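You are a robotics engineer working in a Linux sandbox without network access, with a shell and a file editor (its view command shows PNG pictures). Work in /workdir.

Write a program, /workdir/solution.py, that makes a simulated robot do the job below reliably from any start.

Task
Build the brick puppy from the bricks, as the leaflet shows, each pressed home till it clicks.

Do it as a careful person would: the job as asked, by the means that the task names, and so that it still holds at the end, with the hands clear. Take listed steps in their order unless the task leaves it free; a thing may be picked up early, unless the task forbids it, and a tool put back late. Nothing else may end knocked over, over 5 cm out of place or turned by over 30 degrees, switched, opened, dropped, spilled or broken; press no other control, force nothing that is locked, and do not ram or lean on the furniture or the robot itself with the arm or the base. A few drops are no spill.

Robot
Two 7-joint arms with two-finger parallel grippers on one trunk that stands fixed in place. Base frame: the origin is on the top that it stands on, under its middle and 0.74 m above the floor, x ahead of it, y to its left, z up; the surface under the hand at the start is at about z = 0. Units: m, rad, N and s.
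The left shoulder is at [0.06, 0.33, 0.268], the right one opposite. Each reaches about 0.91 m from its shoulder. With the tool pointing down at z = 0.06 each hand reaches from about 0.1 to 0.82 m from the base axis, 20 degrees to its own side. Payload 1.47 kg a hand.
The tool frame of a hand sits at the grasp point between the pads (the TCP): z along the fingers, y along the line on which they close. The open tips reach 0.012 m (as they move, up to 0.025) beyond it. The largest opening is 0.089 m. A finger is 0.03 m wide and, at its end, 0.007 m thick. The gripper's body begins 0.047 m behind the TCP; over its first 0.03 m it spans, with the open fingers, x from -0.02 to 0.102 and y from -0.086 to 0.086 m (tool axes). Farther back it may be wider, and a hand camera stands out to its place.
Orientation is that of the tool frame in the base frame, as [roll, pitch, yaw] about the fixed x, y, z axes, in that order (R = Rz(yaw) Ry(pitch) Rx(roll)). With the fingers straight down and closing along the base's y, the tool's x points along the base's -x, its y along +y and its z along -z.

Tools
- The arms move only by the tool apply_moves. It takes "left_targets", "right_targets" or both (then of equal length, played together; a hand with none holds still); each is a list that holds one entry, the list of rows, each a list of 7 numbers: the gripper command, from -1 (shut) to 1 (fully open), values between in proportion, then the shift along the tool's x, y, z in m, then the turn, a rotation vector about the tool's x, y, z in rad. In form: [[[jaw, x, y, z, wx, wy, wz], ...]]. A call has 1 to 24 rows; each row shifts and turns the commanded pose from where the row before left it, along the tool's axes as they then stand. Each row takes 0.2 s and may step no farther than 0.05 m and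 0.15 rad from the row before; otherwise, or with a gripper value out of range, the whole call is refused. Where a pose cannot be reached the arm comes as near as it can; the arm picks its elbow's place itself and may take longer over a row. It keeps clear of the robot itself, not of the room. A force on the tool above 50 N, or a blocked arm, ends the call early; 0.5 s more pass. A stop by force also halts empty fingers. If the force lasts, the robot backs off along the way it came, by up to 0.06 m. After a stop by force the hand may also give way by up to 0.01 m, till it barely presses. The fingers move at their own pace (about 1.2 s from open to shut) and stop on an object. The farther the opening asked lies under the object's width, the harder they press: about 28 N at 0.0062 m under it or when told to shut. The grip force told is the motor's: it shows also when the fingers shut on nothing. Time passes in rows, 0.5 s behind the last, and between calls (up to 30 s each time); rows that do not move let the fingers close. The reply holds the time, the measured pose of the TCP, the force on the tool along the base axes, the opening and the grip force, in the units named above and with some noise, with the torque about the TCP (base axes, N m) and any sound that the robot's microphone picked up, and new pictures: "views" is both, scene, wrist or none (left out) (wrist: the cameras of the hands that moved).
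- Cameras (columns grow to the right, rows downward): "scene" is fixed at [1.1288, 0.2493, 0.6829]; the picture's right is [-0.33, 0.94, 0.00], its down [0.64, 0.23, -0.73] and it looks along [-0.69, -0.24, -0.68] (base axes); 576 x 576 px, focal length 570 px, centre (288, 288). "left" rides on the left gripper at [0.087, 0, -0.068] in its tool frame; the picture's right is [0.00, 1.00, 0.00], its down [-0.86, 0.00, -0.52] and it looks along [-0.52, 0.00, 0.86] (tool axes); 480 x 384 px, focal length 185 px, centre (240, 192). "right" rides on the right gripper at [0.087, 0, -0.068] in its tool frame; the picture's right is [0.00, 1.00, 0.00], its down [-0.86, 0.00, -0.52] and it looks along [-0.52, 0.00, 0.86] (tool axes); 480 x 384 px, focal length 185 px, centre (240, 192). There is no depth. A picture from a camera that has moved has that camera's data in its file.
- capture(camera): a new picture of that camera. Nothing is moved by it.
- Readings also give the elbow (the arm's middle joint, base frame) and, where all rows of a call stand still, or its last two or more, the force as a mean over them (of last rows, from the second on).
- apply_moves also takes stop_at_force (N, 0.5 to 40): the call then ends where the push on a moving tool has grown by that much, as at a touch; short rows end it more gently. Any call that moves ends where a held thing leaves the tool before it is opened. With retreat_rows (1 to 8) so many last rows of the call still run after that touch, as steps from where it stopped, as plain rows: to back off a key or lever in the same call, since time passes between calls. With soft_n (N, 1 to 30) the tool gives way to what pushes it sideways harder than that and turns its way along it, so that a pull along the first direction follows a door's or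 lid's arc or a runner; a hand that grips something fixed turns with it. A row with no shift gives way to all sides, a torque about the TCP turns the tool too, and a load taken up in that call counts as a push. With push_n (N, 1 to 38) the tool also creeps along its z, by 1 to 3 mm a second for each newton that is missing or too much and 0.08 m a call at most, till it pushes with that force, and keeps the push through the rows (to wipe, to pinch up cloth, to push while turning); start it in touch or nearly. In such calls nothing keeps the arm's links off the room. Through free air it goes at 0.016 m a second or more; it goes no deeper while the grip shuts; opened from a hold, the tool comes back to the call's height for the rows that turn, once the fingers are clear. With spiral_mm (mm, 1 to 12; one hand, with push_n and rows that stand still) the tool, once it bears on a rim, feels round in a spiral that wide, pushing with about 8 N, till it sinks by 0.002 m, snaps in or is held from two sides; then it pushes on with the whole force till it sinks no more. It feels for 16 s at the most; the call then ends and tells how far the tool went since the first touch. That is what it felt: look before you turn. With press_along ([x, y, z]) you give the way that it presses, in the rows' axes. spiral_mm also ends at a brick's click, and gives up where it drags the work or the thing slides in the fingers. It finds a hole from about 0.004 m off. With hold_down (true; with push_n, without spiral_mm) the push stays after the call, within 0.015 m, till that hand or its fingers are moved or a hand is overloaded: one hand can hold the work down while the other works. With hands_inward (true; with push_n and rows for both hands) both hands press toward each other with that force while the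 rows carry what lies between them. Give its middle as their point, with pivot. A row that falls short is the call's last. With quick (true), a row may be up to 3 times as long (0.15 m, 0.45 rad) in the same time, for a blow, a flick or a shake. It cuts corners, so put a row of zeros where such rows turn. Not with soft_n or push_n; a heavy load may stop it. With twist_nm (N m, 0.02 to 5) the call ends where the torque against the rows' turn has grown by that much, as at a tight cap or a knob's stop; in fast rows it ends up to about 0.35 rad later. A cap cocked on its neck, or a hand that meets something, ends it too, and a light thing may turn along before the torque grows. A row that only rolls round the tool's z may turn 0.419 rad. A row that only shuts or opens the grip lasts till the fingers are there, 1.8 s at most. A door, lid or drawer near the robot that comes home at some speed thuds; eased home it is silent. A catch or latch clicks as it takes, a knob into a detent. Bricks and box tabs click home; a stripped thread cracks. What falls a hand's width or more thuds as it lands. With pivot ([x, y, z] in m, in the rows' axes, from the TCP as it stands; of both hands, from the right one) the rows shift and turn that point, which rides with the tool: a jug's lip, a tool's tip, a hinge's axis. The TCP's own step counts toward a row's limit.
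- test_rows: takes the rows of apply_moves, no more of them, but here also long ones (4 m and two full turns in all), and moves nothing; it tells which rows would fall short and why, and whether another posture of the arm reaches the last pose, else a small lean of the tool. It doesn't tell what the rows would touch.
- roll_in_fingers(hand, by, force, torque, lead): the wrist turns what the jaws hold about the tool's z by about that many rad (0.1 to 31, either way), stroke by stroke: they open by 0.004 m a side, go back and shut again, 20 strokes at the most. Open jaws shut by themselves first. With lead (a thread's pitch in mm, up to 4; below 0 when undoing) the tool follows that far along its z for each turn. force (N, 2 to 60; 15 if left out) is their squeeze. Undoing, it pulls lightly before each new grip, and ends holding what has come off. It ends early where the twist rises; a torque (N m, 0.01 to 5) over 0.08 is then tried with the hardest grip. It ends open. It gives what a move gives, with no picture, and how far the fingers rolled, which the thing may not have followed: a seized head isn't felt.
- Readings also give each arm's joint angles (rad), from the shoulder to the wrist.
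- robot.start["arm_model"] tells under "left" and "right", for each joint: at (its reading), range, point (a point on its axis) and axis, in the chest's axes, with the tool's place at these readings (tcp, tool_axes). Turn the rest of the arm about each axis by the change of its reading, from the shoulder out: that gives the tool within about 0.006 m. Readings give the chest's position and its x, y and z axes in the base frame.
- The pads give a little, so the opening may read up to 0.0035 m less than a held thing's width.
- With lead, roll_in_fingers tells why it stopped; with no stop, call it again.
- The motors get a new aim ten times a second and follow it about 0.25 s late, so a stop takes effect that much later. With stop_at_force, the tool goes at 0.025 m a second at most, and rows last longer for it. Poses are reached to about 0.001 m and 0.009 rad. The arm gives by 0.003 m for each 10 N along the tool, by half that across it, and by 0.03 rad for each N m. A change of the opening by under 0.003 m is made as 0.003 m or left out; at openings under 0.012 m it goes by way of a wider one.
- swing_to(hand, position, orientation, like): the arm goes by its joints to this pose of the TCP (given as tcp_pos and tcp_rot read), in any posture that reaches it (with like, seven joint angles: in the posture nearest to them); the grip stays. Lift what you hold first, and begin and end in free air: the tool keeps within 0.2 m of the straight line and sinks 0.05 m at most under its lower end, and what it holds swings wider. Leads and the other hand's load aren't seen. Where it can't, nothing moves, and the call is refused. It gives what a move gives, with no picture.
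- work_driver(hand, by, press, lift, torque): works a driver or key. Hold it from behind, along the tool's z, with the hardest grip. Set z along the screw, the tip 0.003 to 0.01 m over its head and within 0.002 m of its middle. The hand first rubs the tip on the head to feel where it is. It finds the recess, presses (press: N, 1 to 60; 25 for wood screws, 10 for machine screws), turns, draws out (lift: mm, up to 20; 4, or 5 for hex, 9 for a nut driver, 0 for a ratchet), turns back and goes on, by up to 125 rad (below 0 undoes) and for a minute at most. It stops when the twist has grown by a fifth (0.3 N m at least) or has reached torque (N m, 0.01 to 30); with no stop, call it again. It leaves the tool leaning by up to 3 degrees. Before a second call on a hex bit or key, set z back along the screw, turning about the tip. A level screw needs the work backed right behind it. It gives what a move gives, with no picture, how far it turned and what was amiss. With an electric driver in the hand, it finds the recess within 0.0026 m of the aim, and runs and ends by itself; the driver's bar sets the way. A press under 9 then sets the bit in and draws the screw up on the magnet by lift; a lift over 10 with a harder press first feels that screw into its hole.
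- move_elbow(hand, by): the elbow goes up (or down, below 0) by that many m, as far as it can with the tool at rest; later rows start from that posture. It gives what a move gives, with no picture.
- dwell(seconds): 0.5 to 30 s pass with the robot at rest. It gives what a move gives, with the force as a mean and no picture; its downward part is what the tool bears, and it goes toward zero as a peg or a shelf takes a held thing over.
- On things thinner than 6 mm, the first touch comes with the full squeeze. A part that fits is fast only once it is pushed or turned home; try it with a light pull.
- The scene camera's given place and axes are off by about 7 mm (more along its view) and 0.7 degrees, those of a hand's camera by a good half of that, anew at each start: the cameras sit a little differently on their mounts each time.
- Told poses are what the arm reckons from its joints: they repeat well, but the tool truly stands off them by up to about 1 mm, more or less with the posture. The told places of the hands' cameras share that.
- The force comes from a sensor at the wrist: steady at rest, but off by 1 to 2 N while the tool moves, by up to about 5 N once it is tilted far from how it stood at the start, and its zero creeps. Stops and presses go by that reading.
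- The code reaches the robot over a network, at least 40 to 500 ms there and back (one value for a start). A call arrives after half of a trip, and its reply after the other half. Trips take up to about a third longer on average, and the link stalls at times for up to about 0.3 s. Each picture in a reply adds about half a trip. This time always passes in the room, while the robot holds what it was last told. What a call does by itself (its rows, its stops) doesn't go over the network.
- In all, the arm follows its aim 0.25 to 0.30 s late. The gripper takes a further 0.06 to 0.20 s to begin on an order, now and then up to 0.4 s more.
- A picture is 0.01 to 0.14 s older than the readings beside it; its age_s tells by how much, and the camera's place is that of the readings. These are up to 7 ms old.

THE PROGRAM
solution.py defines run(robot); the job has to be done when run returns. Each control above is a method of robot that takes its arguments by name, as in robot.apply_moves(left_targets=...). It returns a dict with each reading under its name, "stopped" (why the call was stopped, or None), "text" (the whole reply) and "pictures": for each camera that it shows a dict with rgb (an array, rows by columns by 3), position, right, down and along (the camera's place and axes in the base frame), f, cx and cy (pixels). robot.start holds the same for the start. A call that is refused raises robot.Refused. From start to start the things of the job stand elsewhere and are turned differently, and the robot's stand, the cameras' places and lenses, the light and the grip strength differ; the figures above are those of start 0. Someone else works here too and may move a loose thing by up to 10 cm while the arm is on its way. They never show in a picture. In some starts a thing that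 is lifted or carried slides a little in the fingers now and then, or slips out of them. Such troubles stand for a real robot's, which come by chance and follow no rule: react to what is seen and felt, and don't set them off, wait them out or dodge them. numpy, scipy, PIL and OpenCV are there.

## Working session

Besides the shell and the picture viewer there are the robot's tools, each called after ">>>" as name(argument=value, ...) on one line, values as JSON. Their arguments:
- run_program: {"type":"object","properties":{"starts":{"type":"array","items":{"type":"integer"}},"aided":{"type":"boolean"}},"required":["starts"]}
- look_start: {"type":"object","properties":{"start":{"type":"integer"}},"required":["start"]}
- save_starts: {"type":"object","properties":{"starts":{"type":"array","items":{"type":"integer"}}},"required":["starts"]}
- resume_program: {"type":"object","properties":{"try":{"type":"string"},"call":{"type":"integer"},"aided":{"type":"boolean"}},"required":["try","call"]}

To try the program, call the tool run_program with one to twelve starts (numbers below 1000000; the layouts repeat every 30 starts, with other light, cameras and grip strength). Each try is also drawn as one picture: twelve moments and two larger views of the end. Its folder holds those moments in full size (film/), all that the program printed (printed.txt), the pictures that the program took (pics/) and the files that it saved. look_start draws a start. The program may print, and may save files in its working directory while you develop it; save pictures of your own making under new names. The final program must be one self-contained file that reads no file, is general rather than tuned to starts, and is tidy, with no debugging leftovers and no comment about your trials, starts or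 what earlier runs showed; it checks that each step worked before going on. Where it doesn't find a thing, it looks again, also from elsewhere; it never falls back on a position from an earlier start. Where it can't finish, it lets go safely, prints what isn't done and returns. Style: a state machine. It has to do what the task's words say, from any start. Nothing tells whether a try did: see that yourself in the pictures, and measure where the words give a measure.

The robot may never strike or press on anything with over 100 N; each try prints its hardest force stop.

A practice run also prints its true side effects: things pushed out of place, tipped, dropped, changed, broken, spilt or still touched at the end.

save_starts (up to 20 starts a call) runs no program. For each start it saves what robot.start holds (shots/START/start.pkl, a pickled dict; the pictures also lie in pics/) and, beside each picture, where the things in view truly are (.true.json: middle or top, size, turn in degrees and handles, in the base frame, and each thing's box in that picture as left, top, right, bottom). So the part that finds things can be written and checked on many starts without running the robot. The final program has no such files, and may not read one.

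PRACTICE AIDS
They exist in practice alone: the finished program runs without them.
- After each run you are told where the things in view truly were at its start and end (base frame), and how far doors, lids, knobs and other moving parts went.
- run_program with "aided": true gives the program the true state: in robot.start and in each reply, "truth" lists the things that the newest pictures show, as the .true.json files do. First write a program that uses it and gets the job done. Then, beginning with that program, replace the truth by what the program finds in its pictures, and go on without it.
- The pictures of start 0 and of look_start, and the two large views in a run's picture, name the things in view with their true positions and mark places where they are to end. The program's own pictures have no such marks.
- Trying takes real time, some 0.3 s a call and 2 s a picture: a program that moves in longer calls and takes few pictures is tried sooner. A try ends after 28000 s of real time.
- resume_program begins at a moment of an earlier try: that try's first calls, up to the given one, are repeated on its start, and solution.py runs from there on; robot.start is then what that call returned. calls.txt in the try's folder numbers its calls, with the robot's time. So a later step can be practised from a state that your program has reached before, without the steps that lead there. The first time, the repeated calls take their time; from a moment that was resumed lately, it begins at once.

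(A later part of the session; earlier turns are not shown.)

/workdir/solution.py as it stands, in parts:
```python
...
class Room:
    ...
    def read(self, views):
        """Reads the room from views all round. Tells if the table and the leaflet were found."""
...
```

View /workdir/v/ev5415.png

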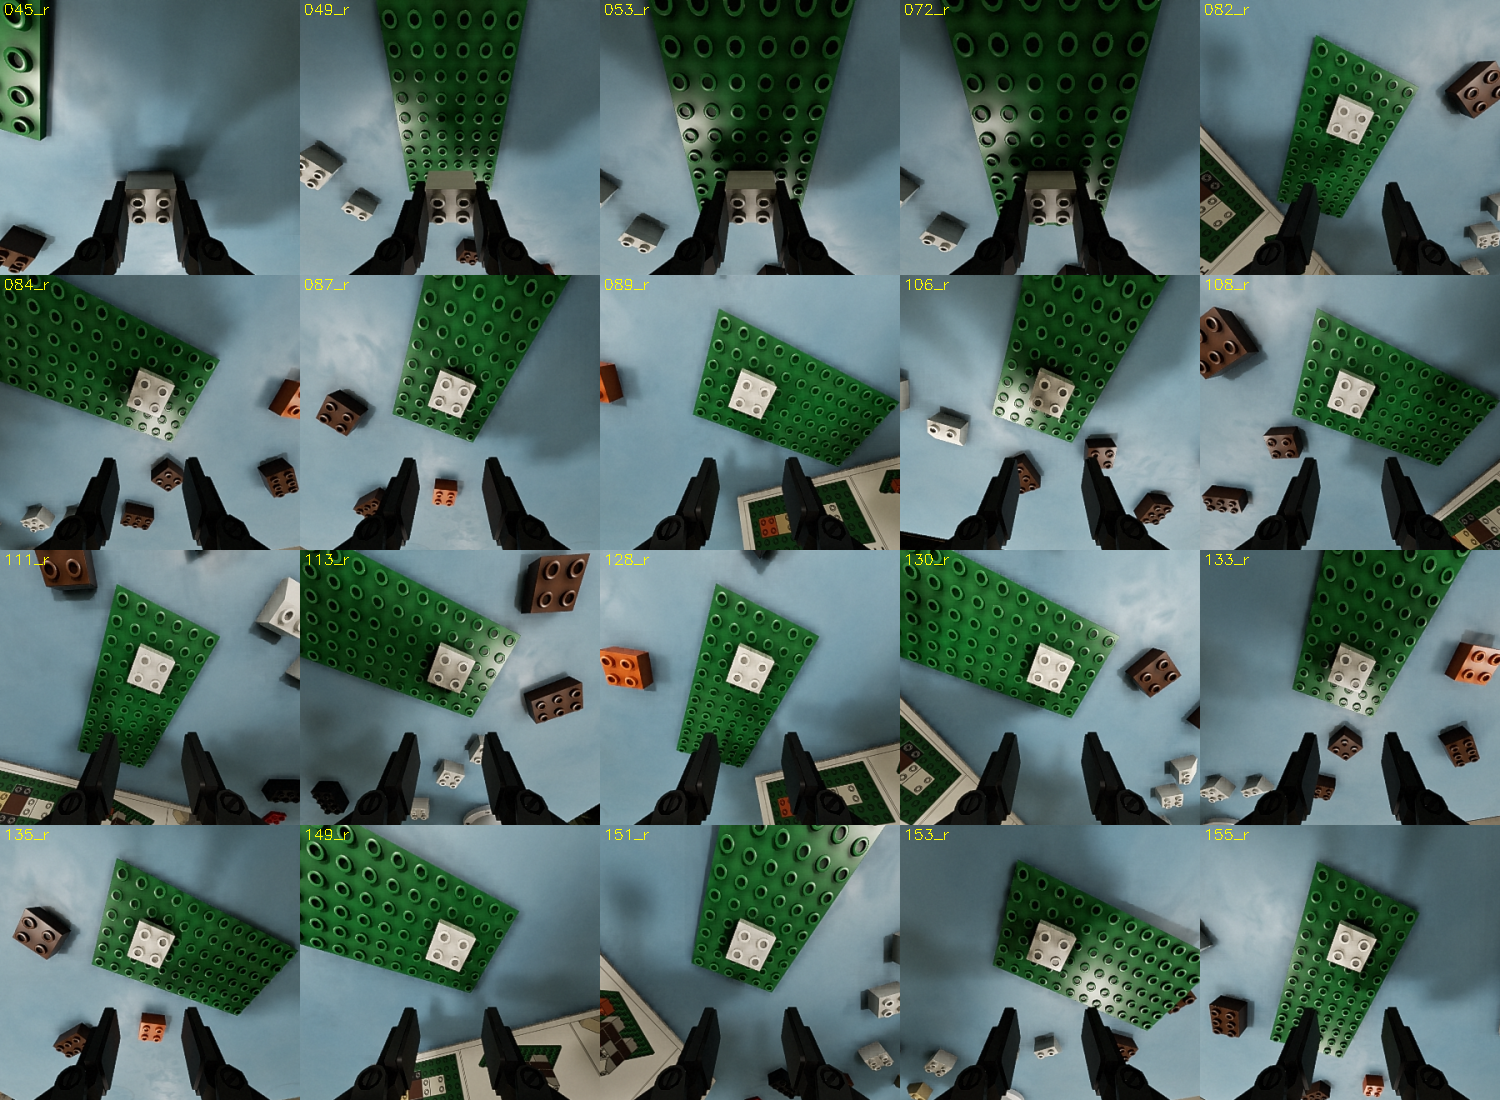

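View /workdir/v/end034.png

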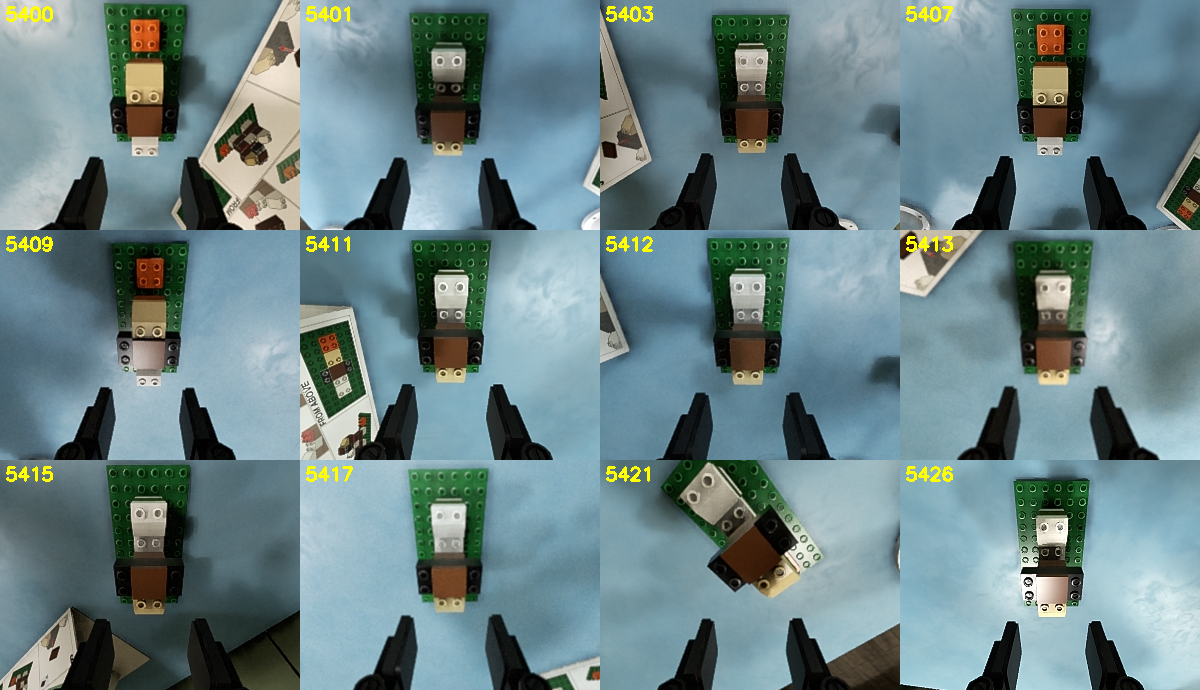

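```bash
cd /workdir && cmp solution.py /tmp/final_v2.py && echo identical; python3 -c "import ast;ast.parse(open('/workdir/solution.py').read());print('parses')"; wc -l solution.py; grep -n "open(\|pickle\|truth\|imread\|imwrite\|np.load" solution.py | head
```

```text
identical
parses
2442 solution.py
```

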